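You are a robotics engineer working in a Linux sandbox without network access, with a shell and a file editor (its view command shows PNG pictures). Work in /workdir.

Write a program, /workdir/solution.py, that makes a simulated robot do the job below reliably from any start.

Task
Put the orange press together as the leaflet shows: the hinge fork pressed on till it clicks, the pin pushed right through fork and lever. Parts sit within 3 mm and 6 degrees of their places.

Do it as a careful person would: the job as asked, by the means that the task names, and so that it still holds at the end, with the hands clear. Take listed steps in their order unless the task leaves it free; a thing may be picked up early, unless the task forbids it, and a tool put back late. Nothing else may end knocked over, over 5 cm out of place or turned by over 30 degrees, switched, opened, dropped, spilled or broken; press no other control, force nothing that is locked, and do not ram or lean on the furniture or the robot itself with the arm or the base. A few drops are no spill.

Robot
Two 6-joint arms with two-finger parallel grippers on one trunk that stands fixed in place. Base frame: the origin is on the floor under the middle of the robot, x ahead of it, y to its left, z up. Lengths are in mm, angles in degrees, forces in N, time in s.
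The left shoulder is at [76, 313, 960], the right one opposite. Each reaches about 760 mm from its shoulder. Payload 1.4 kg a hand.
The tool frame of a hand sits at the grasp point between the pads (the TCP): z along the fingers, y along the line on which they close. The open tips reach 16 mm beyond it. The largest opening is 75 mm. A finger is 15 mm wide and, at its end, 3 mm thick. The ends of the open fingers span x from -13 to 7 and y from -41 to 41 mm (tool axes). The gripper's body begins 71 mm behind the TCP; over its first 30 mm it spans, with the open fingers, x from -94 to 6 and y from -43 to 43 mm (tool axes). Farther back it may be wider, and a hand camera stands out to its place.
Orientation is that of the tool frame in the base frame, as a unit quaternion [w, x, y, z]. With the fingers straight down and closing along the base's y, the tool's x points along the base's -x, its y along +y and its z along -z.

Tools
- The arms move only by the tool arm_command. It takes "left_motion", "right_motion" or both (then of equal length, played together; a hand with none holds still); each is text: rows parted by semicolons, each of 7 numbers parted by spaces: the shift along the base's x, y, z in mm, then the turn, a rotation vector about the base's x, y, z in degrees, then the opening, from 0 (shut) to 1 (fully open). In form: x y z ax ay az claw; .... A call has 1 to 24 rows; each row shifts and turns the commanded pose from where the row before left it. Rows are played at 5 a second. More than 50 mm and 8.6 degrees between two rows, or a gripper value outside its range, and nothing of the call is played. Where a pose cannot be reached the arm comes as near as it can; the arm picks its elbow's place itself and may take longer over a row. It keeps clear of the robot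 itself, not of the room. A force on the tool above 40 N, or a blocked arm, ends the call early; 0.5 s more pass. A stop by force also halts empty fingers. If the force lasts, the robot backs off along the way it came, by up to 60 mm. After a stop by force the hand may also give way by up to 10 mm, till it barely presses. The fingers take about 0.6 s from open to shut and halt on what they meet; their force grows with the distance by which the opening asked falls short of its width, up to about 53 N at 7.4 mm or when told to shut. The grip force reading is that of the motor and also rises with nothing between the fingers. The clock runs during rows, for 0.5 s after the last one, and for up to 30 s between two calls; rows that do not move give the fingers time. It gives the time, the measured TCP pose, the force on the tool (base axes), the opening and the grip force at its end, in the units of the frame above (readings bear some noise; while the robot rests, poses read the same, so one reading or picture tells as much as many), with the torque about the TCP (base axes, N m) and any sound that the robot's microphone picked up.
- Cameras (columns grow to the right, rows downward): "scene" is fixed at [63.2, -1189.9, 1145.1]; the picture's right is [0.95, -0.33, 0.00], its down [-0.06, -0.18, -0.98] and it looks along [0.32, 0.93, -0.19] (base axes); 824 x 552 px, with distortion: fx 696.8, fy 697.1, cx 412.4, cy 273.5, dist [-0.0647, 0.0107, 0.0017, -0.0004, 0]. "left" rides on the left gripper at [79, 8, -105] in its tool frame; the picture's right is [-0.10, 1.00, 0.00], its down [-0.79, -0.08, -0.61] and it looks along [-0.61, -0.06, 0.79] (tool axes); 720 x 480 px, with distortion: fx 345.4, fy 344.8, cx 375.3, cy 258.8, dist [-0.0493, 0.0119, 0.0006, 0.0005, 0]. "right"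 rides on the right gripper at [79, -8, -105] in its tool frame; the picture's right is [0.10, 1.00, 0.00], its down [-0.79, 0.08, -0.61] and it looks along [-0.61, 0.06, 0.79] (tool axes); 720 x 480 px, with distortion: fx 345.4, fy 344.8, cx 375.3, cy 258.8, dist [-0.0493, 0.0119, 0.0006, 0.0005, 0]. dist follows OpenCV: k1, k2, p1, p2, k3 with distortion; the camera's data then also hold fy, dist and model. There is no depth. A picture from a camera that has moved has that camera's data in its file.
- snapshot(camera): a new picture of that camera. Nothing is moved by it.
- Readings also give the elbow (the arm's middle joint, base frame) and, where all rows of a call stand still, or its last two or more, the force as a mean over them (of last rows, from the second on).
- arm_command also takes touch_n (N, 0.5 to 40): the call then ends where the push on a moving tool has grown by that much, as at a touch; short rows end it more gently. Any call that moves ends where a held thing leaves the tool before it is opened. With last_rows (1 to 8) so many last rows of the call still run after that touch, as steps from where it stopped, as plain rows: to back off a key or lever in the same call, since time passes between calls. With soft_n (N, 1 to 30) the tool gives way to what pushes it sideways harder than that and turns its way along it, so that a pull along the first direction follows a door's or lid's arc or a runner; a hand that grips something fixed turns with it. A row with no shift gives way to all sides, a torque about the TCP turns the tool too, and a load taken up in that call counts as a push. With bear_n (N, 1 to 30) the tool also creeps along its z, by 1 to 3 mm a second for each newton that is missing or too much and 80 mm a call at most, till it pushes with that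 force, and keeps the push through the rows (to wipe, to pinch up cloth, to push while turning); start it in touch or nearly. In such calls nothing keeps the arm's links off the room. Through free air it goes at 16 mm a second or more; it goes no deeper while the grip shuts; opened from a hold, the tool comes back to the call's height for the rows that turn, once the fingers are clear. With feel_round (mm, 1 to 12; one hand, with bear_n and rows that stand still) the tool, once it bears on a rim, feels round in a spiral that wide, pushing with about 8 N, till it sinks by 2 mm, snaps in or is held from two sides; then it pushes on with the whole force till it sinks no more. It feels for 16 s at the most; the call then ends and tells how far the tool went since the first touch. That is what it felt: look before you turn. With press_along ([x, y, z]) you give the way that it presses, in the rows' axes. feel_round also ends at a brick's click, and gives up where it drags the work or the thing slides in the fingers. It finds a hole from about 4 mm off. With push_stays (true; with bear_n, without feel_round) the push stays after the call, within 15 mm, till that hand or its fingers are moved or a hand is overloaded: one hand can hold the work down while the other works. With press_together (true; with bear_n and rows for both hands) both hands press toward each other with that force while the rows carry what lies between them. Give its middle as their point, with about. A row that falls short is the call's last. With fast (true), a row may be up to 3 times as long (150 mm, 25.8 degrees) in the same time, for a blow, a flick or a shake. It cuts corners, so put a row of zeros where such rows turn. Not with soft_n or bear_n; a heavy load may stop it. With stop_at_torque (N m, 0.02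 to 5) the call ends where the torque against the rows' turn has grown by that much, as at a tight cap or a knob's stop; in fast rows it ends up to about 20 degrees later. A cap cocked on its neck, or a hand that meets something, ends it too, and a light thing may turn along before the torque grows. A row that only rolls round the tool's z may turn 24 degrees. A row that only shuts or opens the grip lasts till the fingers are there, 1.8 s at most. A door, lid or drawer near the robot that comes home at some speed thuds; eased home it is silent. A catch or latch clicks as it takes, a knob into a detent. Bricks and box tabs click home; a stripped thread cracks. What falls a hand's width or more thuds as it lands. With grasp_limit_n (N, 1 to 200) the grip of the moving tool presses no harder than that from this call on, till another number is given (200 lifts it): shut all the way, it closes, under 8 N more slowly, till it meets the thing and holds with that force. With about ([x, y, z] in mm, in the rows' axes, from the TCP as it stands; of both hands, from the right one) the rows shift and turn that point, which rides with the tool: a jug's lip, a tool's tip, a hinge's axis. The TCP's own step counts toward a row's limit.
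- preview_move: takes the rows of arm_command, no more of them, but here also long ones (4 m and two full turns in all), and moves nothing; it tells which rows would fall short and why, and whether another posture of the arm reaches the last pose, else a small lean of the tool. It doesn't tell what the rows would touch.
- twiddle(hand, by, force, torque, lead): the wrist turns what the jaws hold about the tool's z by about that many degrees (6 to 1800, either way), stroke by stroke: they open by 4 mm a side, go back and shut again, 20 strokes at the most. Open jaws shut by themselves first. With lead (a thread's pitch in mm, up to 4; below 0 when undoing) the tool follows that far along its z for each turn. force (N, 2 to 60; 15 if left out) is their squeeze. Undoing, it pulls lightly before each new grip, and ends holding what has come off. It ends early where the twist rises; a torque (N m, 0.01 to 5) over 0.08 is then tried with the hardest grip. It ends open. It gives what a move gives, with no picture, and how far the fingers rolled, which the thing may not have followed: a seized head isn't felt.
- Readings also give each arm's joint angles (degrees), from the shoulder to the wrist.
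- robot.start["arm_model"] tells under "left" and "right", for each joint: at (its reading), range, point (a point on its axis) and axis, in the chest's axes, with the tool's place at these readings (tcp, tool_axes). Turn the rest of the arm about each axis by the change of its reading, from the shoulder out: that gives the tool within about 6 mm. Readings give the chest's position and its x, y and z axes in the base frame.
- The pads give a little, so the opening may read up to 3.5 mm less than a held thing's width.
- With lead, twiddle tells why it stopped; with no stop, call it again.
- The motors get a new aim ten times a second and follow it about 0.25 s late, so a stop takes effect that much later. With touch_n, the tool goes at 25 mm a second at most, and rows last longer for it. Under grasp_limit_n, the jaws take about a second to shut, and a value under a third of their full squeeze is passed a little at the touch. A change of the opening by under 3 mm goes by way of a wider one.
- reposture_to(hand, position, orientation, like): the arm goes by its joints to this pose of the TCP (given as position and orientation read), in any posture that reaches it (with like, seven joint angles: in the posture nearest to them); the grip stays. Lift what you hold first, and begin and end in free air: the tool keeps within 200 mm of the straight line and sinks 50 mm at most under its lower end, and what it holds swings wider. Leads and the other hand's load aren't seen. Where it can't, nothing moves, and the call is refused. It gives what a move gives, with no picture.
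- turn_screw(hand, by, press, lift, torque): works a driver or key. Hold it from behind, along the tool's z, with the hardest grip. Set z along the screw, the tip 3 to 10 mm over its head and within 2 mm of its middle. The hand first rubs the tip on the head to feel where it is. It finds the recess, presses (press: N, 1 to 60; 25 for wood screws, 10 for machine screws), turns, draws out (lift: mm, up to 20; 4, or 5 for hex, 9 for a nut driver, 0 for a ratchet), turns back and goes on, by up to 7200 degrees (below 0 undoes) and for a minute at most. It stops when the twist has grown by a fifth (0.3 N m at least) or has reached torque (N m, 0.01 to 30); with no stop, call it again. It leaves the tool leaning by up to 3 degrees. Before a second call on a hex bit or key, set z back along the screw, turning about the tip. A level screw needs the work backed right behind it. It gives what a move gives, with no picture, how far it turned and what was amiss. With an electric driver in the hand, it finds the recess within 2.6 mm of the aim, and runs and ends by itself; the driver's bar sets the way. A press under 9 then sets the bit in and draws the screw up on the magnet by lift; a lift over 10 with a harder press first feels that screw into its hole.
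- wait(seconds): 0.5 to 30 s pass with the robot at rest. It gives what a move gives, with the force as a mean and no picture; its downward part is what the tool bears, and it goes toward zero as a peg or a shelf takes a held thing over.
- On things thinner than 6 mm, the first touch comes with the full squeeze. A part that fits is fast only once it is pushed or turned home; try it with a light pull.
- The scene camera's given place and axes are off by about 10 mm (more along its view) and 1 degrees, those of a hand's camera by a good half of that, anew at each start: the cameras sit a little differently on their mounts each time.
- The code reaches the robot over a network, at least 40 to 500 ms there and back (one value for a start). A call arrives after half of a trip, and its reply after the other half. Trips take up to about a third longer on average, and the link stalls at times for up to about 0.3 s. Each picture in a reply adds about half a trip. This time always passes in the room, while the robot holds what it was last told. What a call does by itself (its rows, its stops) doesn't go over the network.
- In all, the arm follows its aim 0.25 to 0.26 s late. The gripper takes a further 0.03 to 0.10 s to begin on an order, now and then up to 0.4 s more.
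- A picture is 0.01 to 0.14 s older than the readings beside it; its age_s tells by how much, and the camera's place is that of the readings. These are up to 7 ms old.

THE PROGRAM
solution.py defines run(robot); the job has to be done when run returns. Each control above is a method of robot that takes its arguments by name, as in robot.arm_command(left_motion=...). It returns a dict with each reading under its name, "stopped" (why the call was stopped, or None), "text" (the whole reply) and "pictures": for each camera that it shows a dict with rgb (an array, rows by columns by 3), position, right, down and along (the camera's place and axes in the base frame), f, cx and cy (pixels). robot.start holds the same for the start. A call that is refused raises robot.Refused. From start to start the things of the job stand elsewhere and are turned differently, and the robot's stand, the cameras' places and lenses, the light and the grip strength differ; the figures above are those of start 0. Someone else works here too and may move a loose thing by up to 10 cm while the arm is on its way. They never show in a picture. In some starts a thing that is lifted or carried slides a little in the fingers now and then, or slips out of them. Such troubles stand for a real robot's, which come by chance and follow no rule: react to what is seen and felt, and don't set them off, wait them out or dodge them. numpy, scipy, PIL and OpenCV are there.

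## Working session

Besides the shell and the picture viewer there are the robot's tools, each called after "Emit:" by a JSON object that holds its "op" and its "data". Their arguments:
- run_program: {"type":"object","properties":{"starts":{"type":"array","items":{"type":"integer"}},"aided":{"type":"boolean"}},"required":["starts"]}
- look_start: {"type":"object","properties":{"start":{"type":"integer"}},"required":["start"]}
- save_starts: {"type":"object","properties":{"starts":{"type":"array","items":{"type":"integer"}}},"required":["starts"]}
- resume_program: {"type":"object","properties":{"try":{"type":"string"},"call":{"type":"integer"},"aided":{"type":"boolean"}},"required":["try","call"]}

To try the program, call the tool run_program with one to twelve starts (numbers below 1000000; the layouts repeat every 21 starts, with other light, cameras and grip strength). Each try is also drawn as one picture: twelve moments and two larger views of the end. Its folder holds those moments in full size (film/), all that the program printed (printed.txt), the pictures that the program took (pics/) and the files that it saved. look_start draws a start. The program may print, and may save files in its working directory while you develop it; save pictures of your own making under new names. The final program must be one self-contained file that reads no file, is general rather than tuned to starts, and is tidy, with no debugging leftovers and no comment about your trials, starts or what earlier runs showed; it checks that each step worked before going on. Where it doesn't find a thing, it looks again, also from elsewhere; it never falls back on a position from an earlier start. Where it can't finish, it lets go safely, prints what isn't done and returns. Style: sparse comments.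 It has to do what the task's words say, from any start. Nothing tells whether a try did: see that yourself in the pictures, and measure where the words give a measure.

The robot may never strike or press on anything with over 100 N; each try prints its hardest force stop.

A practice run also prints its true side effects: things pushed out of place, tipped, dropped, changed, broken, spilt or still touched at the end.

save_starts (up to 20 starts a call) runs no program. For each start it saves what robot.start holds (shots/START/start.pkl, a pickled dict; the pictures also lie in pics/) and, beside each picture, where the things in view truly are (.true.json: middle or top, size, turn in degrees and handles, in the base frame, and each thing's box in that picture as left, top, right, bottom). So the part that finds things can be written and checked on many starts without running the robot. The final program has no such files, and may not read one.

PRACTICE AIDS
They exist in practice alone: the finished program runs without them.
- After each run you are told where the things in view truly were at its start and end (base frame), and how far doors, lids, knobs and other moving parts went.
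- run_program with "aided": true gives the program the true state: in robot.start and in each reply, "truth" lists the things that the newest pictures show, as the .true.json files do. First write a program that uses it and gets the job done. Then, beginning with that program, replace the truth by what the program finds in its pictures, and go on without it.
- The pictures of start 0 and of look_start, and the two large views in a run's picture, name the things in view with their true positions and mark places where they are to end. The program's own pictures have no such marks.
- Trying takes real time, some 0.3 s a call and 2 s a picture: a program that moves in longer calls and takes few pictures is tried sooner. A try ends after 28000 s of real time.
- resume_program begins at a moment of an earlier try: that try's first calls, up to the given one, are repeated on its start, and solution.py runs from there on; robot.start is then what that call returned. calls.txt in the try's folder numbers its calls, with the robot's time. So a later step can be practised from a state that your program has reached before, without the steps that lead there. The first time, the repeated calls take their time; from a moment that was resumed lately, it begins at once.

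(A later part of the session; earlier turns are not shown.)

```bash
cd /workdir/dev && cat src/j_job.py
```

```text
# ---------------------------------------------------------------- the job

HOVER = 10.


class Unsure(Exception):
    pass


class Job(Bench):
    def __init__(self, robot):
        super().__init__(robot)
        self.pushed = set()

    def post_observer(self, name, leg):
        """Puts the free hand's camera where it sees the joint across the holding hand's line of sight."""
        arm, part, axis, goal = leg.arm, self.kit[name], self.axis(name), self.goal(name)
        eye, focus = self.other(arm), apply(goal, part.mouth) - axis * part.travel
        blind = focus - (arm.tool @ arm.mount)[:3, 3]
        tight = part.tight @ goal[:3, :3].T
        blind = unit(blind @ tight.T @ tight)
        q, cameras = viewpoints(eye, focus - 15 * Z, 170, 330, 2500, self.rng.integers(1 << 30))
        ray = focus - cameras[:, :3, 3]
        score = 2 * norm(cross(unit(ray), blind), axis=1) - 2 * np.abs(unit(ray)[:, 2] + .4) - norm(ray, axis=1) / 250 - .1 * norm(q - eye.q, axis=1)
        seat = goal @ inv(arm.hold)
        way = [nudge(arm.tool, gap(arm.tool, seat) * t) for t in np.linspace(0, 1, 5)] + [backed(seat, leg.way_out, 55)]
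        swept = [arm.skin(k) for k in arm.joints(np.array(way))]
        space = Space(eye, np.vstack([self.obstacles(), *swept]), floor=TABLE + 40)
        hand = [Body(arm.fingers, arm.tool)]
        picks = [k for k in np.argsort(-score)[:150] if space.clearance(q[k:k + 1], eye.width)[0] > 20][:20]
        for k in sorted(picks, key=lambda k: -score[k] - 2 * clarity(eye.imagine(cameras[k]), focus, 40, hand, False))[:4]:
            if self.move(eye, q[k]):
                return [arm, eye]
        return [arm]

    def measure(self, name, arms, far=False):
        """Fits a part and the press in fresh views; the first arm may hold the part. Returns the part's support."""
        body, built, arm = self.parts[name], self.built(), arms[0]
        views = [a.look() for a in arms]
        poses, hand = [v.T for v in views], Body(arm.fingers, arm.tool)
        others = self.bodies() + [hand]
        for view in views if far else ():
            self.align(view)
        hand.T = views[0].T @ inv(arm.mount)
        if arm.load is body:
            body.T = hand.T @ arm.hold
        ties = [Tie(v, 2, .5, T=T) for v, T in zip(views, poses)] + [Tie(b, .6, .6) for b in built[1:]]
        ties += [self.in_hand(views[0], .6) if arm.load is body else steady(body, .5)]
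        outlines, _ = fit([(v, b) for v in views for b in built + [body]], ties, others, (8, 5, 3, 2, 2))
        for view in views:
            if support([o for o in outlines if o.view is view]) > .4:
                view.arm.trust(view)
        if arm.load is body:
            arm.hold = inv(arm.tool) @ body.T
        log('measure', ' '.join('%.2f/%d' % (o.support(), len(o.P)) for o in outlines), *[gap(T, v.T)[:3] for v, T in zip(views, poses)]); shot('measure', outlines, body)  # dev
        return support([o for o in outlines if o.body is body])

    def track(self, name, arms, far=False):
        """The offset of the held part from its seat, as seen now."""
        if self.measure(name, arms, far) < .5:
            self.feel(arms[0])
            if self.measure(name, arms, True) < .35:
                raise Unsure
        return self.offset(name)

    def short(self, name, arm, distance):
        """The tool pose that holds a part so far short of its seat."""
        return shifted(self.goal(name), -self.axis(name) * distance) @ inv(arm.hold)

    def poise(self, name, arms, aim):
        """Holds the mouth of a part just short of the seat's, off to the side by aim. Returns how far it has to go."""
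        arm, part, R = arms[0], self.kit[name], self.goal(name)[:3, :3]
        weights = (.75 * part.tight.T @ part.tight + .25 * np.eye(3)) @ R.T
        for _ in range(3):
            T = shifted(self.short(name, arm, part.travel + 3), R @ aim)
            miss = arm.settle(T, .55, 14, R @ part.way, apply(arm.hold, part.mouth), weights)
            along, aside, tilt = self.track(name, arms)
            log('poised %.1f' % miss, '%.1f' % (along - part.travel), aside, '%.1f' % tilt)  # dev
            if norm(weights @ R @ (aside + aim)) < .8:
                break
        return along - part.travel

    def push(self, name, arm, T, force, rub=0.):
        """Leans on the work from the tool pose T with a force in the press's axes.
        With rub, the part goes round once and wobbles, so that a chamfer may catch or a jam come loose."""
        part, goal = self.kit[name], self.goal(name)
        R, entrance = goal[:3, :3], goal @ shift(part.mouth - part.way * part.travel)
        loop = rub * circle(1, 12)[np.arange(14 if rub else 1) % 12]
        sides = loop[:, :len(part.tight)] @ part.tight
        turns = np.radians(.6 * cross(part.way, sides) + np.outer(.8 * rub * np.sin(np.arange(len(loop))), part.way))
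        poses = [entrance @ pose(rotv(turn), side) @ inv(entrance) @ T for side, turn in zip(sides, turns)]
        return arm.press(np.array(poses), apply(arm.hold, part.mouth), (force + .6 * sides) @ R.T)

    def enter(self, name, leg, arms):
        """Starts the held part on its way into the seat, trying round the place where it seems to be."""
        arm, part = arms[0], self.kit[name]
        for attempt in range(9):
            if attempt in (3, 6):
                arms[:] = self.post_observer(name, leg)
            # The soft arm skids on what it misses, so it aims where the skid leads across the opening.
            mouth, q = apply(arm.hold, part.mouth), arm.q
            yielded = apply(arm.tools(q + arm.give(q, mouth, self.axis(name)))[0], mouth) - apply(arm.tool, mouth)
            yielded = yielded @ self.goal(name)[:3, :3]
            skid = part.tight.T @ part.tight @ yielded / (yielded @ part.way)
            across = cross(part.way, unit(skid)) if len(part.tight) > 1 else part.tight[0]
            aim = unit(skid) * min(1.6 * norm(skid), 1.3) + (0, 1.1, -1.1)[attempt % 3] * across - 1.5 * part.stop
            log('skid', skid, aim)  # dev
            if self.feel_in(name, arms, aim):
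                return
        raise Unsure

    def feel_in(self, name, arms, aim):
        arm, part, axis = arms[0], self.kit[name], self.axis(name)
        ahead, poised = self.poise(name, arms, aim), arm.tool
        arm.steer(shifted(arm.aimed, axis * (ahead + 5)), 2)
        log('touch', '%.1f' % (self.offset(name)[0] - part.travel), self.offset(name)[1], arm.force)  # dev
        for rub in (0, .8, 1.5, 2.2, 3):
            self.push(name, arm, shifted(poised, axis * (gap(poised, arm.tool)[:3] @ axis + 1)), 2.2 * part.way, rub)
            along, aside, _ = self.offset(name)
            log('rub', rub, '%.1f' % (along - part.travel), aside, arm.force)  # dev
            if along < part.travel - 5 or norm(part.tight @ aside) > 5:
                break
        along, aside, tilt = self.track(name, arms)
        log('entered', rub, '%.1f' % (along - part.travel), aside, '%.1f' % tilt, arm.force)  # dev
        return along < part.travel - 4

    def slide_in(self, name, arm):
        """Moves an entered part on for as long as it goes freely, keeping it off its side stop."""
        part, before, along = self.kit[name], np.inf, self.offset(name)[0]
        while 3 < along < before - 4:
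            T = self.short(name, arm, max(along - part.stride, -1))
            self.push(name, arm, shifted(T, self.goal(name)[:3, :3] @ part.stop * -1.5), 0 * Z)
            before, along = along, self.offset(name)[0]
            log('slid %.1f' % along, self.offset(name)[1], arm.force)  # dev
        return along

    def push_home(self, name, leg, arms):
        """Pushes a part on, harder and with a rub where it sticks, until it is in its seat; the fork has to click."""
        arm, part, along, before = arms[0], self.kit[name], self.offset(name)[0], np.inf
        for k, share_of_force in enumerate((.2, .35, .5, .65, .8, 1, 1)):
            before = self.slide_in(name, arm) if along < before - 1.5 else along
            force = share_of_force * (part.push if before < 3 else norm(part.push) * part.way)
            rub = min(1 + k / 2, 3) * (before > 3 or k > 1)
            if self.push(name, arm, self.short(name, arm, max(before - 2, -1)), force, rub) == 'out of reach':
                arms[:] = self.post_observer(name, leg)
            along, aside, tilt = self.track(name, arms, True)
            log('home', k, rub, '%.1f' % along, aside, '%.1f' % tilt, arm.force, arm.heard)  # dev
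            if before < 3 and along < 1.4 and aside @ part.stop < .8 and (name != 'fork' or 'snap' in arm.heard):
                break
        if along < (1.5 if name == 'fork' else 3):
            self.pushed.add(name)
        elif along > max(part.travel - 14, 5):
            if name == 'pin':
                self.pushed.discard('lever')
                self.seated.remove('lever')
            raise Unsure

    def fit_on(self, name, leg):
        arm, part, body = leg.arm, self.kit[name], self.parts[name]
        engaged, hover = self.engaged(name), part.travel + HOVER
        arm.hold, arm.heard = arm.hold @ part.twin(body.T if engaged else leg.target, self.goal(name)), ''
        body.T = arm.tool @ arm.hold
        if not engaged and not self.carry(arm, self.short(name, arm, hover) @ arm.hold):
            return False
        arms = self.post_observer(name, leg)
        mark('hover_' + name, (self, leg, arms))  # dev
        try:
            self.track(name, arms, True)
            if not engaged:
                self.enter(name, leg, arms)
            self.push_home(name, leg, arms)
        except Unsure:
            log('UNSURE')  # dev
            arm.steer(shifted(arm.tool, -self.axis(name) * max(hover + 15 - self.offset(name)[0], 10)))
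            return False
        self.let_go(arm, leg.grasp.width + 14, leg.way_out)
        body.rest = None
        if self.measure(name, arms, True) < .4 or not self.in_seat(name):
            self.lose(name)
        return True

    def in_seat(self, name, slack=1.):
        along, aside, tilt = self.offset(name)
        log('seat?', name, '%.1f' % along, aside, '%.1f' % tilt)  # dev
        return max(abs(along) / 2.2, norm(aside) / 2.5, tilt / 4.5) < slack and (name in self.pushed or name not in ('fork', 'lever'))

    def advance(self, name):
        """One carry of a part toward its seat."""
        part, body, goal, engaged = self.kit[name], self.parts[name], self.goal(name), self.engaged(name)
        goals = [goal @ inv(part.twin(body.T, goal))] if engaged else [goal @ S for S in part.alike]
        leg = plan_leg(self.arms, part, body.T, goals, self.axis(name), iter(()) if engaged else self.spots(name),
                       self.obstacles(body), self.bodies(body), lambda arm: self.handicap(name, arm))
        if leg is None:
            raise Stuck(f'the {name} cannot be reached')
        log('leg', name, leg.arm.side, 'hops', leg.hops, 'cost %.1f' % leg.cost, 'grasp', leg.grasp.T[:3, 3], leg.grasp.T[:3, 1], leg.grasp.T[:3, 2], leg.way_in, leg.way_out)  # dev
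        arm = leg.arm
        self.park(self.other(arm))
        if not self.take(name, leg):
            return
        if not engaged:
            arm.steer(backed(arm.aimed, leg.way_in, 45), 8)
        if not ((engaged or self.feel(arm)) and (self.fit_on if leg.final else self.set_down)(name, leg)):
            self.put_back(name, leg)

    def inspect(self):
        """Looks the press over from both sides, and strikes off the parts that are not in their seats."""
        middle, built = apply(self.base.T, (-50, 0, 110)), self.built()
        views = [self.look_at(arm, middle, 100, 230, 330, ignore=built, steep=.4) for arm in self.arms]
        views = [view for view in views if view is not None]
        for view in views:
            self.align(view)
        ties = [Tie(v, 2, .5) for v in views] + [Tie(b, 2, 2) for b in built[1:]]
        outlines, _ = fit([(v, b) for v in views for b in built], ties, self.bodies(), (8, 5, 3, 2, 2))
        shot('inspect', outlines)  # dev
        for name in self.seated[:]:
            own = [o for o in outlines if o.body is self.parts[name]]
            log('inspect', name, '%.2f' % support(own), sum(len(o.P) for o in own))  # dev
            if CARRIERS.get(name) in self.missing() or sum(len(o.P) for o in own) > 40 and support(own) < .3:
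                self.seated.remove(name)
                self.lose(name)
            elif not self.in_seat(name, 1.2):
                self.seated.remove(name)

    def work(self):
        if self.base is None:
            self.survey()
        rounds = dict.fromkeys(self.kit, 0)
        while self.missing():
            name = self.missing()[0]
            mark('plan_' + name, self)  # dev
            rounds[name] += 1
            if rounds[name] > 24:
                raise Stuck(f'the {name} could not be fitted')
            if name not in self.parts:
                self.seek(name)
            if self.in_seat(name):
                self.seated.append(name)
                if name in ('fork', 'lever', 'pin'):
                    self.inspect()
                continue
            try:
                self.advance(name)
            except Dropped:
                log('DROPPED', name, apply(self.parts[name].T, self.parts[name].shape.middle))  # dev
                self.lose(name)

    def leave(self):
        """Sets down what is still held, and takes the hands away."""
        for arm in self.arms:
            for name in [name for name, body in self.parts.items() if body is arm.load]:
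                with suppress(Dropped):
                    self.put_away(name, arm)
        for arm in self.arms:
            self.park(arm)


def run(robot):
    job = Job(robot)
    try:
        job.work()
    except (Stuck, robot.Refused) as trouble:
        print(f"Not done: {', '.join(job.missing())} ({trouble}).")
    finally:
        job.leave()
```

```bash
cd /workdir/dev && cat src/i_parts.py src/h_room.py
```

```text
# ---------------------------------------------------------------- loose parts

CARRIERS = {'funnel': 'ring', 'strainer': 'funnel', 'lever': 'fork', 'pin': 'fork'}


class Bench(Room):
    """Finding, taking and setting down the parts."""

    def __init__(self, robot):
        super().__init__(robot)
        self.seated, self.failures, self.last_seen = [], [], {}

    def built(self):
        return [self.base] + [self.parts[name] for name in self.seated]

    def missing(self):
        return [name for name in self.kit if name not in self.seated]

    def axis(self, name):
        return self.goal(name)[:3, :3] @ self.kit[name].way

    def goal(self, name):
        """The seat of a part, on what carries it."""
        below = CARRIERS.get(name)
        if below is None:
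            return self.base.T @ self.kit[name].seat
        carrier = self.parts[below].T
        if below == 'funnel':
            carrier = pose(self.base.T[:3, :3], carrier[:3, 3] + 55 * (carrier[:3, 2] - Z))
        return carrier @ inv(self.kit[below].seat) @ self.kit[name].seat

    def offset(self, name):
        """How far a part is short of its seat, how far its mouth has to go to the side (press axes), and its tilt."""
        part, goal, T = self.kit[name], self.goal(name), self.parts[name].T
        T = T @ part.twin(T, goal)
        d = part.mouth - apply(inv(goal) @ T, part.mouth)
        turn = np.degrees(logr(goal[:3, :3].T @ T[:3, :3]))
        return d @ part.way, d - part.way * (d @ part.way), norm(turn - part.spin * (turn @ part.spin))

    def engaged(self, name):
        part, (along, aside, tilt) = self.kit[name], self.offset(name)
        return -4 < along < part.travel - 3.5 and norm(part.tight @ aside) < 3.5 and norm(aside) < 12 and tilt < 9

    def spots(self, name):
        """Poses on bare wood where a part may be set down for a new grasp: upright ones, then all others."""
        part, margin = self.kit[name], cv2.distanceTransform(self.bare.astype(np.uint8), cv2.DIST_L2, 3) * CELL
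        taken = cKDTree(self.obstacles(self.parts[name])[:, :2])
        leaning = [resting(part.shape, rot(Z, a) @ [.85, 0, .5]) for a in (0, 90, 180, 270) if name in ('ring', 'strainer')]
        for rests, stride in ((part.rests[:1], 10), (part.rests[1:] + leaning, 20)):
            places = GRID[::stride, ::stride][margin[::stride, ::stride] > 35]
            places = places[(places[:, 0] > 230) & (places[:, 0] < 620) & (np.abs(places[:, 1]) < 380)]
            poses = [pose(rot(Z, yaw), (*p, TABLE)) @ shift(-apply(rest, part.anchor) * [1, 1, 0]) @ rest
                     for p in places[taken.query(places)[0] > 45] for rest in rests for yaw in range(0, 360 // part.turns(rest), 30)]
            cells = [np.rint((apply(T, part.shape.cloud(25))[:, :2] - GRID[0, 0]) / CELL).astype(int) for T in poses]
            yield [T for T, c in zip(poses, cells) if margin[tuple(np.clip(c, 0, np.array(margin.shape) - 1).T)].min() > 10]

    def handicap(self, name, arm):
        """Costs for the grasps that are like ones that have failed."""
        G = np.array([g.T for g in self.kit[name].grasps])
        near = [norm((G - T)[:, :3] / [.6, .6, .6, 25], axis=(1, 2)) for who, what, T in self.failures if (who, what) == (arm, name)]
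        return sum(2.5 * np.exp(-d ** 2) for d in near)

    def lose(self, name):
        if name in self.parts:
            self.last_seen[name] = self.parts.pop(name).T

    def respot(self, name, view):
        """Refits a loose part in a new view, searching round its last place if it is not there."""
        part, body = self.kit[name], self.parts[name]
        others, fresh = self.bodies(body), Body(body.shape, body.T, body.rest)
        middle = apply(body.T, body.shape.middle)
        if body.rest is None:
            self.align(view)
        outline = Outline(view, fresh, others, step=5, most=120)
        if len(outline.P) > 8:
            pixels, _ = slide([outline], 8 if body.rest is None else 24)
            fresh.T = shifted(fresh.T, view.T[:3, :2] @ (pixels / view.f * np.median(outline.place()[0][:, 2])))
        outlines, _ = fit([(view, fresh)], [steady(fresh, .3 if body.rest is None else 1.3)], others, (9, 6, 4, 3, 2, 2))
        score = support(outlines)
        log('respot', name, '%.2f' % score, gap(body.T, fresh.T) * DEG); shot('respot', outlines)  # dev
        if score < .6:
            score, fresh = max((score, fresh), find(part, [view], others, middle, 160), key=lambda t: t[0])
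            log('  search', '%.2f' % score, gap(body.T, fresh.T) * DEG)  # dev
        if score > .5:
            twin = part.twin(fresh.T, body.T)
            body.T, body.rest = fresh.T @ twin, None if fresh.rest is None else fresh.rest @ twin
            return True
        self.lose(name)

    def align(self, view):
        """Corrects an arm by its view of the press, if that shows enough of it, or finds that the press has moved."""
        def registered():
            view.T = start
            return support(register(view, built, 20, others, mm=2.5, degrees=.7)[0]) > .5

        others, built, start = self.bodies(), self.built(), view.T
        points, poses = sum(len(Outline(view, b, others).P) for b in built), [b.T for b in built]
        if points > 60 and registered():
            return view.arm.trust(view)
        view.T = start
        score, base = find(BASE, [view], self.bodies(*built), self.base.T[:3, 3], 250) if points > 150 else (0, None)
        if score > .5 and (apart(base.T, self.base.T)[0] > 8 or apart(base.T, self.base.T)[1] > 4):
            for body in built:
                body.T = pose(rot(Z, heading(base.T)), (*base.T[:2, 3], TABLE)) @ inv(poses[0]) @ body.T
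            log('PRESS MOVED?', score, gap(poses[0], self.base.T) * DEG)  # dev
            if registered():
                return view.arm.trust(view)
            for body, T in zip(built, poses):
                body.T, view.T = T, start

    def seek_on_press(self, name):
        """Looks for a part where it was last seen and on the way to its seat."""
        part, best = self.kit[name], (.55, None)
        views = [self.look_at(arm, apply(self.goal(name), part.shape.middle), 60, 200, 330, ignore=self.built()) for arm in self.arms]
        views, others = [v for v in views if v is not None], self.bodies()
        for view in views:
            self.align(view)
        bodies = [Body(part.shape, shifted(self.goal(name), -self.axis(name) * d), None) for d in np.arange(0, part.travel, 4)]
        ratings = [sum(slide([Outline(v, b, others, step=5, most=120)], 4)[1] for v in views) for b in bodies]
        trials = [bodies[k] for k in {0, *np.argsort(ratings)[-3:]}] + [Body(part.shape, self.last_seen[name], None)]
        for body in trials if views else ():
            outlines, _ = fit([(v, body) for v in views], [steady(body, .5)], others, (8, 5, 3, 2, 2))
            best = max(best, (support(outlines), body), key=lambda t: t[0])
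            log('on press', name, '%.2f' % support(outlines), gap(self.goal(name), body.T) * DEG); shot('press', outlines)  # dev
        return best[1], views

    def seek(self, name):
        """Looks for a part from above, near its last place first and then all over the bench."""
        part, body, views = self.kit[name], None, []
        places = [(x, y, TABLE) for x in (380, 600) for y in (-250, 0, 250)]
        self.floor = TABLE + 85
        if name in self.last_seen:
            middle = np.r_[apply(self.last_seen[name], part.shape.middle)[:2], TABLE]
            if norm(middle - apply(self.base.T, (-40, 0, 0))) < 110:
                body, views = self.seek_on_press(name)
            places = [middle] * 3 + sorted(places, key=lambda p: norm(p - middle))
        for place in np.array(places if body is None else []):
            known = np.array([v.T[:3, 3] for v in views[-2:]] + [np.zeros(3)])
            for arm in sorted(self.arms, key=lambda a: -a.sign * place[1]):
                fresh = lambda q: np.minimum(norm((arm.tools(q) @ arm.mount)[:, None, :3, 3] - known, axis=2).min(1), 150) / 100
                view = self.look_at(arm, place, 110, 260, 380, fresh)
                if view is not None:
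                    views = views[-2:] + [view]
                    break
            score, body = find(part, views, self.bodies(), place, 330) if views else (0, None)
            log('seek', name, '%.2f' % score, body and (apply(body.T, body.shape.middle), body.T[2, :3]))  # dev
            mark('seek_' + name, (self, views, place))  # dev
            if score > (.75 if len(views) == 1 else .55):
                break
            body = None
        self.floor = TABLE
        if body is None:
            raise Stuck(f'the {name} was not found')
        self.parts[name] = body

    def take(self, name, leg):
        """Grips a part. False if it was not where the plan had it, or was missed."""
        arm, grasp, body = leg.arm, leg.grasp, self.parts[name]
        above = backed(leg.origin @ grasp.T, leg.way_in, 55)
        arm.opening = grasp.open
        if not self.move(arm, arm.joints(above)[0]):
            self.failures.append((arm, name, grasp.T))
            return False
        for looks in range(4):
            found = self.respot(name, arm.look())
            wanted = body.T @ grasp.T
            if not found or apart(leg.origin @ grasp.T, wanted)[0] > 18 or apart(leg.origin, body.T)[1] > 10:
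                self.failures += [(arm, name, grasp.T)] * (looks > 0 or not found)
                arm.steer(above)
                return False
            miss = gap(np.eye(4), inv(wanted) @ arm.tool)
            log('take miss', miss * DEG)  # dev
            if looks == 3 or norm(miss / [2.5, 1.5, 2, .05, .08, .05]) < 1.2:
                break
            if norm(miss[:3]) > 25:
                arm.steer(backed(wanted, leg.way_in, 30), rest=0)
            arm.settle(wanted)
        hold = inv(arm.tool) @ body.T
        arm.grip(0, 4)
        log('gripped', arm.width, arm.reply[arm.side + '_grip_force'])  # dev
        if abs(arm.width + 1 - grasp.width) > 4.5 or arm.width < .5:
            arm.grip(grasp.open, 3)
            arm.steer(above)
            self.failures.append((arm, name, grasp.T))
            return False
        slip = gap(np.eye(4), hold @ grasp.T) * [1, 0, 1, 0, 1, 0]
        arm.load, arm.hold, arm.pinch = body, nudge(np.eye(4), slip) @ inv(grasp.T), arm.width
        arm.weight = self.kit[name].weight
        return True

    def feel(self, arm):
        """Finds how a part sits in the hand. False if that cannot be seen."""
        view, body, others, best = arm.look(), arm.load, self.built(), (.4, None)
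        for turns in ([0], np.arange(-60, 61, 5)):
            trials = []
            for turn in turns:
                body.T = arm.tool @ pose(rot(Y, turn), 6 * Z) @ shift(-6 * Z) @ arm.hold
                pixels, rating = slide([Outline(view, body, others, step=5, most=120)], 10 if len(turns) == 1 else 30)
                depth = apply(inv(view.T), arm.tool[:3, 3])[2]
                trials.append((rating, shifted(body.T, view.T[:3, :2] @ (pixels / view.f * depth))))
            for _, body.T in sorted(trials, key=lambda t: -t[0])[:3]:
                outlines, _ = fit([(view, body)], [self.in_hand(view, 1 if len(turns) == 1 else 4)], others, (9, 6, 4, 3, 2, 2))
                best = max(best, (support(outlines), body.T), key=lambda t: t[0])
                log('feel %.2f' % support(outlines), gap(np.eye(4), inv(arm.tool) @ body.T @ inv(arm.hold)) * DEG); shot('feel', outlines)  # dev
            if best[0] > .6:
                break
        if best[1] is not None:
            arm.hold = inv(arm.tool) @ best[1]
        body.T = arm.tool @ arm.hold
        if best[0] < .6:
            arm.play([])
        return best[1] is not None

    def in_hand(self, view, slop=1.):
        arm, mm, degrees = view.arm, np.array([2.5 * slop, .7, 2.5 * slop]), np.array([2, 5 * slop, 2])
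        return Tie(arm.load, mm, degrees, view, np.eye(4), inv(arm.hold), inv(arm.mount))

    def carry(self, arm, T):
        """Takes the held part to the pose T. False if there is no way or its hold is unclear."""
        return any(self.move(arm, arm.joints(T @ inv(arm.hold))[0]) for _ in range(2)) and self.feel(arm)

    def let_go(self, arm, width, way):
        """Eases the arm, opens the fingers and draws them away."""
        arm.weight = 0
        arm.steer(arm.tool)
        arm.load = None
        arm.grip(width, 3)
        arm.steer(backed(arm.tool, way, 55), 8)

    def put_back(self, name, leg):
        arm, T = leg.arm, leg.origin @ leg.grasp.T
        self.failures.append((arm, name, leg.grasp.T))
        log('put back')  # dev
        if self.parts[name].rest is not None and self.move(arm, arm.joints(backed(T, leg.way_in, 55))[0]):
            arm.steer(T, 5, touch_n=8)
            self.let_go(arm, leg.grasp.open, leg.way_in)
        else:
            self.put_away(name, arm)
        self.lose(name)

    def put_away(self, name, arm):
        """Lowers a held part, turned as it is, onto the nearest bare wood that the arm can get to."""
        body = self.parts[name]
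        points = apply(body.T, body.shape.cloud(12))
        middle, low = points.mean(0), min(points[:, 2].min(), arm.tool[2, 3] - 18)
        margin = cv2.distanceTransform(self.bare.astype(np.uint8), cv2.DIST_L2, 3) * CELL
        places = GRID[::6, ::6][margin[::6, ::6] > 50]
        room = np.minimum(cKDTree(self.obstacles(body)[:, :2]).query(places)[0] - body.shape.radius, 50)
        for p in places[np.argsort(norm(places - middle[:2], axis=1) - 8 * room)]:
            T = shifted(arm.tool, np.r_[p - middle[:2], TABLE - low])
            q = arm.joints(np.array([shifted(T, 45 * Z), T]))
            if arm.slack(q).min() > 0 and self.space(arm).clearance(q[:1], 75)[0] > 15 and self.move(arm, q[0]):
                arm.steer(T, 5, touch_n=8)
                break
        self.let_go(arm, arm.width + 24, 0)

    def set_down(self, name, leg):
        arm, body = leg.arm, self.parts[name]
        if not self.carry(arm, backed(leg.target @ inv(arm.hold), leg.way_out, 40) @ arm.hold):
            return False
        wanted = leg.target @ inv(arm.hold)
        arm.settle(shifted(wanted, 5 * Z), 1.5, 2)
        arm.steer(shifted(wanted, -4 * Z), 2.5)
        log('set down', gap(wanted, arm.tool) * DEG)  # dev
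        self.let_go(arm, leg.grasp.open, leg.way_out)
        body.T, body.rest = leg.target, shifted(leg.target, -np.r_[leg.target[:2, 3], TABLE])
        self.respot(name, arm.look())
        return True


# ---------------------------------------------------------------- the room

class Stuck(Exception):
    pass


class Room:
    """What is known of the bench, and how the arms move over it."""

    def __init__(self, robot):
        self.arms, self.kit = [Arm(robot, side) for side in ('left', 'right')], make_kit()
        self.base, self.leaflet, self.parts = None, None, {}
        self.floor, self.clutter, self.bare = TABLE + 150, np.array([[2000., 0, 0]]), np.zeros(GRID.shape[:2], bool)
        self.rng = np.random.default_rng(0)

    def other(self, arm):
        return self.arms[arm is self.arms[0]]

    def bodies(self, *but):
        return [b for b in (self.base, self.leaflet, *self.parts.values()) if b is not None and b not in but]

    def obstacles(self, *but):
        points = [self.clutter] + [apply(b.T, b.shape.cloud(4 + 6 * (b is self.leaflet))) for b in self.bodies(*but)]
        if self.base is not None and self.leaflet is None:
            points += [apply(self.base.T @ shift(x, 100, 0), leaflet_shape().cloud(15)) for x in (-200, 80)]
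        return np.vstack(points)

    def space(self, arm):
        points = np.r_[self.obstacles(arm.load), self.other(arm).skin(self.other(arm).q)]
        if arm.load is None:
            return Space(arm, points, floor=self.floor)
        return Space(arm, points, apply(arm.hold, arm.load.shape.cloud(8)), self.floor)

    def move(self, arm, q, rest=2, shoo=True):
        """Takes the arm to a posture by a clear way, sending the other arm aside if need be. False if there is none."""
        arm.bias = np.eye(4)
        way, other = self.space(arm).path(arm.q, q, max(arm.width, arm.opening)), self.other(arm)
        stopped = 'out of reach'
        if way is not None:
            arm.parked = False
            stopped = arm.play(np.r_[way[1:-1:2], [q]], rest)
            if not stopped and rest and apart(arm.tool, arm.aimed)[0] > 20:
                log('move fell short', arm.side, apart(arm.tool, arm.aimed))  # dev
                arm.steer(arm.tool)
                return False
        else:  # dev
            log('no way', arm.side, np.degrees(q))  # dev
        if stopped == 'out of reach' and shoo and other.load is None and not other.parked:
            self.park(other, False)
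            return self.move(arm, q, rest, False)
        return not stopped

    def park(self, arm, shoo=True):
        if not arm.parked:
            arm.parked = self.move(arm, arm.joints(pose(aim(0, 10), (300, arm.sign * 430, 985)))[0], 0, shoo)

    def look_at(self, arm, target, radius, near, far, merit=lambda q: 0, ignore=(), steep=.7):
        """A view of a place from where it shows freely, or None."""
        q, cameras = viewpoints(arm, target, near, far, seed=self.rng.integers(1 << 30))
        if not len(q):
            return None
        space, others = self.space(arm), self.bodies(*ignore)
        score = merit(q) - .25 * norm(q - arm.q, axis=1) + 1.5 * np.minimum(-cameras[:, 2, 2], steep)
        picks = [k for k in np.argsort(-score)[:60] if space.clearance(q[k:k + 1], arm.width)[0] > 30][:12]
        for k in sorted(picks, key=lambda k: -score[k] - 3 * clarity(arm.imagine(cameras[k]), target, radius, others, False))[:3]:
            if self.move(arm, q[k]):
                return arm.look()

    def survey(self):
        views = []
        for arm in self.arms:
            views += self.first_sight(arm)
            for _ in range(5):
                seen = np.array([s[0] for s in arm.sightings])
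                view = self.look_at(arm, apply(self.base.T, (-50, 0, 50)), 110, 270, 400, ignore=[self.base],
                                    merit=lambda q: 1.5 * np.minimum(norm((q[:, None] - seen) * [1, 1, 1, 1, 1, .6], axis=2).min(1), 1.5))
                if view is not None:
                    views.append(view)
                    self.sight_base(view, 50 if len(seen) < 3 else 24)
            for x, y in ((620, 270), (340, 230)):
                views.append(self.look_at(arm, np.array([x, arm.sign * y, TABLE]), 130, 300, 400))
            self.park(arm)
        views = [v for v in views if v is not None]
        for view in views:
            view.T = view.arm.tools(view.q)[0] @ view.arm.mount
        mark('survey', (self, views))  # dev
        self.find_leaflet(views)
        self.find_parts(views)
        self.map_table(views)
        self.floor = TABLE

    def first_sight(self, arm):
        """Places the camera on the hand, and looks round until it has seen the base."""
        views = []
        for x, y, yaw, tilt in ((340, 170, -25, 20), (350, 60, -40, 25), (340, 200, -10, 10), (330, 220, 10, 25), (330, 50, -60, 10)):
            if not self.move(arm, arm.joints(pose(aim(arm.sign * yaw, tilt), (x, arm.sign * y, 980)))[0]):
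                continue
            views.append(arm.look())
            if len(views) == 1:
                arm.grip(0, 4)
                arm.find_mount(views + [arm.look()])
                arm.grip(75, 4)
            score, body = find(BASE, views[-1:], [], slop=5)
            if score > .6:
                if self.base is None:
                    self.base = Body(BASE.shape, pose(rot(Z, np.degrees(angle_about(Z, X, body.T[:3, 0]))), (*body.T[:2, 3], TABLE)))
                views[-1].T = self.base.T @ inv(body.T) @ views[-1].T
                self.floor = TABLE + 85
                if self.sight_base(views[-1], 8):
                    return views
        raise Stuck('the base of the press was not found')

    def sight_base(self, view, reach):
        outlines, _ = register(view, [self.base], reach, spins=(-3, 0, 3) if reach > 30 else (0,))
        if support(outlines, 150) > .6:
            view.arm.sightings.append(sighting(view, outlines, self.base))
            calibrate(self.arms, self.base)
            return True

    def find_leaflet(self, views):
        """The leaflet stands somewhere behind the base."""
        offsets = np.stack(np.meshgrid(np.arange(-180, 181, 5.), np.arange(-50, 61, 4.), 0), -1).reshape(-1, 3) @ self.base.T[:3, :3].T
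        best = []
        for yaw in np.arange(-8, 9, 2):
            body = Body(leaflet_shape(), self.base.T @ pose(rot(Z, yaw), (-62, 125, 0)), rims_only=True)
            score = sum(o.rate(o.view.project(apply(body.T, o.P) + offsets[:, None]))
                        for o in (Outline(v, body, [self.base], step=15, most=50, margin=-100) for v in views) if len(o.P))
            best.append((np.max(score), shifted(body.T, offsets[np.argmax(score)])))
        body.T = max(best, key=lambda b: b[0])[1]
        if joint_fit(body, views, [self.base]) > .4:
            self.leaflet = body

    def find_parts(self, views):
        for name in ('lever', 'ring', 'funnel', 'strainer', 'sleeve', 'fork', 'pin'):
            score, body = find(self.kit[name], views, self.bodies(), rests=self.kit[name].rests[:1])
            log('found', name, '%.2f' % score, body and apply(body.T, body.shape.middle))  # dev
            if score > .5:
                self.parts[name] = body

    def map_table(self, views):
        """Marks bare wood, where parts may be set down, and the things that are no part of the job."""
        (wood, clay), _ = table_layers(views, lambda v: (v.wood, np.minimum(v.light, v.masks[ORANGE - 1])), self.bodies(), 0, 5)
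        under = cKDTree(np.vstack([apply(b.T, b.shape.cloud(8))[:, :2] for b in self.parts.values()] or [[0, 0]])).query(GRID)[0] < 25
        self.bare = (wood > .5) | under
        clay = cv2.morphologyEx(((clay > .6) & ~under).astype(np.uint8), cv2.MORPH_OPEN, np.ones((2, 2))) > 0
        self.clutter = np.vstack([self.clutter] + [level(GRID[clay], TABLE + z) for z in (12, 30)])
```

```bash
cd /workdir/dev && cat src/d_vision.py
```

```text
# ---------------------------------------------------------------- pictures

def ramp(x, low, high):
    return np.clip((x - low) / (high - low), 0, 1)


def sample(image, uv, border=cv2.BORDER_REPLICATE):
    return cv2.remap(image, uv.astype(np.float32), None, cv2.INTER_LINEAR, borderMode=border).astype(np.float32)


def packed(shares):
    return (np.clip(shares, 0, 1) * 255).astype(np.uint8)


def share(image, uv, border=cv2.BORDER_REPLICATE):
    return sample(image, uv, border) / 255


class Body:
    def __init__(self, shape, T, rest=np.eye(4), rims_only=False):
        self.shape, self.T, self.rest, self.rims_only = shape, T, rest, rims_only


class View:
    """A picture with the pose T of its camera and the fingers that stand in it."""

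    def __init__(self, picture, T, white=np.ones(3), hand=None):
        self.picture, self.rgb, self.T, self.white, self.hand = picture, picture['rgb'], T, white, hand
        self.f = np.array([picture['f'], picture.get('fy', picture['f'])])
        self.c = np.array([picture['cx'], picture['cy']])
        self.dist = np.array(picture.get('dist', np.zeros(5)), float)
        self.size = np.array(self.rgb.shape[1::-1])

    def pixel(self, P):
        """Pixels of points given in the camera's frame."""
        xy = np.clip(P[..., :2] / np.maximum(P[..., 2:], 1e-3), -2, 2)
        k1, k2, p1, p2 = self.dist[:4]
        x, y, r = xy[..., 0], xy[..., 1], dot(xy, xy)
        skewed = np.stack([2 * p1 * x * y + p2 * (r + 2 * x * x), p1 * (r + 2 * y * y) + 2 * p2 * x * y], -1)
        return (xy * (1 + k1 * r + k2 * r * r)[..., None] + skewed) * self.f + self.c

    def project(self, P):
        return self.pixel(apply(inv(self.T), P))

    def rays(self, uv):
        K = np.array([[self.f[0], 0, self.c[0]], [0, self.f[1], self.c[1]], [0, 0, 1]])
        xy = cv2.undistortPoints(np.array(uv, float).reshape(-1, 1, 2), K, self.dist)[:, 0]
        return np.c_[xy, np.ones(len(xy))]

    def onto(self, uv, z):
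        d = self.rays(uv) @ self.T[:3, :3].T
        return self.T[:3, 3] + d * (z - self.T[2, 3]) / np.minimum(d[:, 2:], -1e-3)

    def inside(self, uv, margin=3):
        return ((uv >= margin) & (uv < self.size - 1 - margin)).all(-1)

    def occluders(self, bodies):
        return list(bodies) + ([Body(self.hand.shape, self.T @ self.hand.T)] if self.hand else [])

    def cover(self, bodies, margin=2):
        """The pixels that these bodies or the hand take up."""
        mask = np.zeros(self.rgb.shape[:2], np.uint8)
        for body in self.occluders(bodies):
            M, s = inv(self.T) @ body.T, body.shape
            V = apply(M, s.V)
            faces = s.F[(s.N @ inv(M)[:3, 3] > s.level) & (V[s.F, 2] > 5).all(1)]
            for corners in np.rint(self.pixel(V)).astype(np.int32)[faces]:
                cv2.fillConvexPoly(mask, corners, 255)
        return cv2.dilate(mask, np.ones((2 * margin + 1,) * 2, np.uint8))

    @cached_property
    def image(self):
        return cv2.GaussianBlur(np.ascontiguousarray(self.rgb, np.uint8), (0, 0), .6)

    @cached_property
    def classes(self):
        """For each pixel, how much it looks like each of the parts' colours."""
        r, g, b = np.moveaxis(self.image / self.white.astype(np.float32) + 2, -1, 0)
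        bright = np.percentile(r[::8, ::8], 80)
        hue = (g - b) / np.maximum(r - b, 1)
        dark = ramp(r, .34 * bright, .24 * bright) * ramp(g / r, .46, .6)
        orange = ramp(g / r, .8, .66) * ramp(hue, .56, .44) * (1 - dark)
        gold = ramp(b / r, .56, .42) * ramp(hue, .48, .58)
        grey = ramp(b / r, .82, .95)
        black = np.maximum(ramp(r, .62 * bright, .42 * bright) * ramp(b / r, .6, .8), dark)
        return packed(np.stack([orange, black, gold, grey], -1))

    @cached_property
    def masks(self):
        return cv2.split(self.classes)

    @cached_property
    def light(self):
        return packed(ramp(self.image[..., 0] / np.percentile(self.image[::8, ::8, 0], 80), .4, .55))

    @cached_property
    def wood(self):
        return np.minimum(self.light, 255 - np.maximum(self.masks[ORANGE - 1], self.masks[GREY - 1] * (self.image.max(2) < 245)))

    @cached_property
    def ridges(self):
        """Edge strength, from 0 to 1, across each of 8 directions."""
        image = np.sqrt(self.image + np.float32(8))
        gx, gy = cv2.Scharr(image, -1, 1, 0) / 32, cv2.Scharr(image, -1, 0, 1) / 32
        xx, xy, yy = dot(gx, gx), dot(gx, gy), dot(gy, gy)
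        strength = np.sqrt(xx + yy)
        strength *= strength / (strength + .3) / (cv2.dilate(strength, np.ones((3, 3))) + 1e-3)
        angle = np.arctan2(2 * xy, xx - yy)
        layers = [packed(strength * np.maximum(np.cos(angle - k * np.pi / 4), 0) ** 2) for k in range(8)]
        return [cv2.GaussianBlur(cv2.dilate(layer, np.ones((3, 3))), (0, 0), 1.2) for layer in layers]


def cast(view, bodies, rays):
    """Depth, body index and face of the first hit along rays in the camera's frame."""
    depth, who, face = np.full(len(rays), 1e6), np.full(len(rays), -1), np.zeros(len(rays), int)
    for k, body in enumerate(bodies):
        s, M = body.shape, inv(view.T) @ body.T
        c = apply(M, s.middle)
        near = np.flatnonzero(norm(cross(unit(rays), c), axis=1) < s.radius)
        front = np.flatnonzero(s.N @ inv(M)[:3, 3] - s.level > .01)
        if not len(near) or not len(front):
            continue
        tri = apply(M, s.V)[s.F[front]]
        if (tri[..., 2] > 1).all():
            xy, span = tri[..., :2] / tri[..., 2:], rays[near, :2]
            keep = ((xy.max(1) > span.min(0)) & (xy.min(1) < span.max(0))).all(1)
            tri, front = tri[keep], front[keep]
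        if not len(front):
            continue
        planes = cross(tri[:, [1, 2, 0]], tri[:, [2, 0, 1]])
        planes = (planes / dot(planes[:, 0], tri[:, 0])[:, None, None]).transpose(1, 2, 0)
        a, b, c = rays[near].astype(np.float32) @ planes.astype(np.float32)
        closeness = (a + b + c) * (np.minimum(np.minimum(a, b), c) >= 0)
        best = closeness.argmax(1)
        d = 1 / np.maximum(closeness[np.arange(len(near)), best], 1e-6)
        hit = d < depth[near] - 1e-2
        depth[near[hit]], who[near[hit]], face[near[hit]] = d[hit], k, front[best[hit]]
    return depth, who, face


class Outline:
    """Points on the edges of a body that a view can see, with the colours on both sides."""

    def __init__(self, view, body, others=(), step=3.5, most=400, margin=3):
        self.view, self.body = view, body
        s, M = body.shape, inv(view.T) @ body.T
        eye = inv(M)[:3, 3]
        facing = (s.N @ eye > s.level)[s.sides]
        rim = (facing[:, 0] != facing[:, 1]) & s.convex
        V = apply(M, s.V)
        e = np.flatnonzero((rim | facing.all(1) & s.crease) & (V[s.E][..., 2] > 20).all(1))
        length = norm(np.diff(view.pixel(V)[s.E[e]], axis=1)[:, 0], axis=1)
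        at = np.arange(.5, length.sum(), max(step, length.sum() / most / 1.5))
        k = np.searchsorted(np.cumsum(length), at)
        e, t = e[k], ((np.cumsum(length)[k] - at) / length[k])[:, None]
        P = s.V[s.E[e, 0]] * t + s.V[s.E[e, 1]] * (1 - t)
        n1, n2 = s.N[s.sides[e]].transpose(1, 0, 2)
        out = unit(cross(s.along[e], P - eye))
        out *= np.sign(dot(out, n1 + n2))[:, None]
        round_off = np.where(rim[e, None], out, unit(n1 + n2)) - (n1 + n2) / np.maximum(1 + dot(n1, n2), .5)[:, None]
        C = apply(M, P)
        keep = view.inside(view.pixel(C), margin)
        e, t, P, C, out, round_off = [a[keep] for a in (e, t, P, C, out, round_off)]
        aside = out @ M[:3, :3].T * (2.5 * C[:, 2:] / view.f[0])
        probes = np.vstack([C, C - aside, C + aside, C - 2.5 * aside, C + 2.5 * aside])
        bodies = [body] + [b for b in view.occluders(others) if b is not body]
        depth, who, face = [a.reshape(5, -1) for a in cast(view, bodies, probes / probes[:, 2:])]
        keep = (depth[0] > C[:, 2] - .7) & ~((who > 0) & (depth < C[:, 2] - 4))[1:].any(0)
        colour, normal = np.zeros(who.shape, int), np.zeros(who.shape + (3,))
        for k, b in enumerate(bodies):
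            colour[who == k], normal[who == k] = b.shape.colour[face[who == k]], b.shape.N[face[who == k]] @ b.T[:3, :3].T
        alike = (colour[1] == colour[2]) & (dot(normal[1], normal[2]) > .93) & (np.abs(depth[1] - depth[2]) < 12)
        keep &= ~alike & (who[1] == 0) & (rim[e] | (who[2] == 0)) & (colour[1] != OTHER)
        if body.rims_only:
            keep &= who[2] != 0
        self.edge, self.t, self.rim = e[keep], t[keep], rim[e[keep]]
        self.P, self.out = (P + round_off * s.bevel[e, None])[keep], out[keep]
        self.inner, self.outer = colour[1, keep], colour[2, keep]
        self.blur = (s.bevel[e] * view.f[0] / C[:, 2] * np.where(rim[e], .1, .6))[keep]

    def place(self):
        """Camera-frame points, their pixels, and the pixel directions across their edges."""
        M = inv(self.view.T) @ self.body.T
        C = apply(M, self.P)
        uv = self.view.pixel(C)
        along = unit(self.view.pixel(C + self.body.shape.along[self.edge] @ M[:3, :3].T * .1) - uv)
        across = along[:, ::-1] * [1, -1]
        return C, uv, across * np.sign(dot(across, self.view.pixel(C + self.out @ M[:3, :3].T * .1) - uv))[:, None]

    def rate(self, uv):
        """How well the picture bears out each row of pixel places for these points."""
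        across, weight = self.place()[2], np.where(self.rim, 1., .5)
        sector = np.rint(np.arctan2(across[:, 1], across[:, 0]) * 8 / np.pi).astype(int) % 8
        looks = [(self.view.ridges[k], sector == k, 0, 1) for k in range(8)]
        for colour in set(self.inner) & set(PAINTED):
            mask, own = self.view.masks[colour - 1], self.inner == colour
            looks += [(mask, own, -3, .5), (mask, own & (self.outer != colour), 3, -.5)]
        return sum((gain * share(image, uv[:, pick] + aside * across[pick], cv2.BORDER_CONSTANT) @ weight[pick]
                    for image, pick, aside, gain in looks if pick.any()), np.zeros(len(uv)))

    def match(self, reach):
        """Looks across each edge point for the picture's edge, up to reach pixels away."""
        _, uv, across = self.place()
        if not len(uv):
            self.target, self.across, self.weight = uv, across, np.zeros(0)
            return
        s = np.arange(-np.ceil(reach) - 3, np.ceil(reach) + 3.1, .5)
        line = uv[:, None] + across[:, None] * s[:, None]
        along = across[:, None, ::-1] * [1, -1]
        profile = sum(sample(self.view.image, line + along * k) for k in (-1.2, 0, 1.2)) / 3
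        change = profile[:, 7:-5] - profile[:, 5:-7]
        slope = norm(change, axis=-1) + 1.5 * norm(change - dot(change, unit(profile[:, 6:-6]))[..., None] * unit(profile[:, 6:-6]), axis=-1)
        rows = np.arange(len(uv))
        classes = np.dstack([np.zeros(line.shape[:2]), share(self.view.classes, line)])
        own = classes[rows, :, np.minimum(self.inner, GREY)]
        painted = np.isin(self.inner, PAINTED)[:, None]
        agree = np.where(painted, .1 + own[:, 2:-10], 1) * np.where(painted & (self.inner != self.outer)[:, None], 1.3 - own[:, 10:-2], 1)
        contrast = slope / (slope + 3 + .06 * norm(profile[:, 6:-6], axis=-1))
        s = s[6:-6]
        peak = np.zeros(slope.shape, bool)
        peak[:, 1:-1] = (slope[:, 1:-1] > slope[:, :-2]) & (slope[:, 1:-1] >= slope[:, 2:])
        k = np.clip((peak * contrast * agree * np.exp(-(s / reach) ** 2)).argmax(1), 1, len(s) - 2)
        a, b, c = slope[rows, k - 1], slope[rows, k], slope[rows, k + 1]
        offset = s[k] + .25 * np.clip((a - c) / np.minimum(a - 2 * b + c, -1e-6), -1, 1)
        self.target, self.across = uv + across * offset[:, None], across
        self.weight = peak[rows, k] * ramp(contrast[rows, k], .1, .55) * np.minimum(agree[rows, k], 1)

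    def misses(self):
        return dot(self.view.pixel(apply(inv(self.view.T) @ self.body.T, self.P)) - self.target, self.across)

    def support(self):
        """The share of the edge points that lie on edges in the picture."""
        return np.mean(self.weight * np.exp(-(self.misses() / (1.5 + self.blur)) ** 2)) if len(self.P) else 0.

    def slopes(self):
        """How the misses change with a nudge of the body and with one of the camera."""
        W = apply(self.body.T, self.P)
        C = apply(inv(self.view.T), W)
        g = np.c_[self.across * self.view.f / C[:, 2:], -dot(self.across * self.view.f, C[:, :2]) / C[:, 2] ** 2]
        g = g @ self.view.T[:3, :3].T
        return np.c_[g, cross(W - self.body.T[:3, 3], g)], -np.c_[g, cross(W - self.view.T[:3, 3], g)]


class Tie:
    """A prior: the frame `at` of b lies at T in the frame `on` of a (or in the room), to within mm and degrees."""

    def __init__(self, b, mm, degrees, a=None, T=None, at=np.eye(4), on=np.eye(4)):
        self.a, self.b, self.at, self.on = a or Body(None, np.eye(4)), b, at, on
        self.T = inv(self.a.T @ on) @ b.T @ at if T is None else T
        self.W = np.diag(1 / np.r_[np.ones(3) * mm, np.ones(3) * np.radians(degrees)])

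    def terms(self):
        A, B = self.a.T @ self.on, self.b.T @ self.at
        slopes = []
        for sign, owner in ((1, self.b), (-1, self.a)):
            lever = np.eye(6)
            lever[:3, 3:] = -skew(B[:3, 3] - owner.T[:3, 3])
            slopes.append((owner, sign * self.W @ np.kron(np.eye(2), A[:3, :3].T) @ lever))
        return self.W @ gap(self.T, inv(A) @ B), slopes


def fit(pairs, ties, others=(), reaches=(8, 5, 3, 2, 2)):
    """Moves the tied views and bodies until, in each pair, the body's edges lie on those in the picture."""
    free = list({id(t.b): t.b for t in ties}.values())
    at = {id(v): slice(6 * k, 6 * k + 6) for k, v in enumerate(free)}
    for n, reach in enumerate(reaches):
        if n % 2 == 0 and (n == 0 or n < len(reaches) - 1):
            outlines = [Outline(v, b, others) for v, b in pairs]
        for o in outlines:
            o.match(reach)
        for _ in range(3):
            terms = [t.terms() for t in ties]
            for o in outlines:
                miss, scale = o.misses(), np.hypot(np.where(o.rim, 1., 1.5), o.blur)
                w = (np.sqrt(o.weight / (1 + (miss / ((.45 * reach - .4) * scale)) ** 2) ** 2) / scale / max(1, reach / 2))[:, None]
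                terms.append((w[:, 0] * miss, list(zip((o.body, o.view), (w * J for J in o.slopes())))))
            H, g = 1e-9 * np.eye(6 * len(free)), np.zeros(6 * len(free))
            for miss, slopes in terms:
                slopes = [(at[id(v)], J) for v, J in slopes if id(v) in at]
                for i, A in slopes:
                    g[i] += A.T @ miss
                    for j, B in slopes:
                        H[i, j] += A.T @ B
            step = -np.linalg.solve(H, g)
            for v in free:
                v.T = nudge(v.T, step[at[id(v)]])
    return outlines, inv(H)


def slide(outlines, reach, pull=.15):
    """The pixel shift that best lays the outlines of one view on its picture, and its score."""
    d = np.arange(-reach, reach + 1, 2.)
    shifts = np.stack(np.meshgrid(d, d), -1).reshape(-1, 2)
    score = sum(o.rate(o.place()[1] + shifts[:, None]) for o in outlines) * (1 - pull * norm(shifts, axis=1) / reach)
    return shifts[score.argmax()], score.max() / max(sum(len(o.P) for o in outlines), 30)


def roam(body, views, others, mm, degrees, seed=0):
    """Moves a body to the pose near its own that the views bear out best, by random trials that narrow down."""
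    rng = np.random.default_rng(seed)
    for scale in (1, .5, .25):
        outlines = [Outline(v, body, others, step=5, most=70) for v in views]
        middle = apply(body.T, body.shape.middle)
        d = scale * rng.normal(size=(2500, 6)) * np.repeat([mm, np.radians(degrees)], 3) * rng.uniform(0, 1, (2500, 1)) ** .3
        R = Rotation.from_rotvec(d[:, 3:]).as_matrix()
        score = sum(o.rate(o.view.project((apply(body.T, o.P) - middle) @ R.transpose(0, 2, 1) + middle + d[:, None, :3]))
                    for o in outlines if len(o.P))
        k = np.argmax(score)
        body.T = pose(R[k], middle + d[k, :3]) @ shift(-middle) @ body.T


def register(view, bodies, reach, others=(), spins=(0,), mm=15, degrees=4):
    """Moves the camera so that bodies of known place fall on their pictures. Returns outlines and covariance."""
    start, best = view.T, []
    for spin in spins:
        view.T = start @ pose(rot(Z, spin))
        outlines = [Outline(view, b, [*bodies, *others], step=5, most=120, margin=-reach / 2) for b in bodies]
        pixels, score = slide(outlines, reach)
        middle = view.project(apply(bodies[0].T, bodies[0].shape.middle))
        seen, meant = unit(view.rays([middle + pixels, middle]))
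        best.append((score, view.T @ pose(rotv(cross(seen, meant)))))
    view.T = max(best, key=lambda b: b[0])[1]
    reaches = (12, 8, 6, 4, 3, 2, 2) if reach > 15 else (6, 4, 3, 2, 2)
    return fit([(view, b) for b in bodies], [Tie(view, mm, degrees, T=start)], [*bodies, *others], reaches)


def support(outlines, least=40):
    counts = [len(o.P) for o in outlines]
    return np.dot(counts, [o.support() for o in outlines]) / max(sum(counts), least)
```

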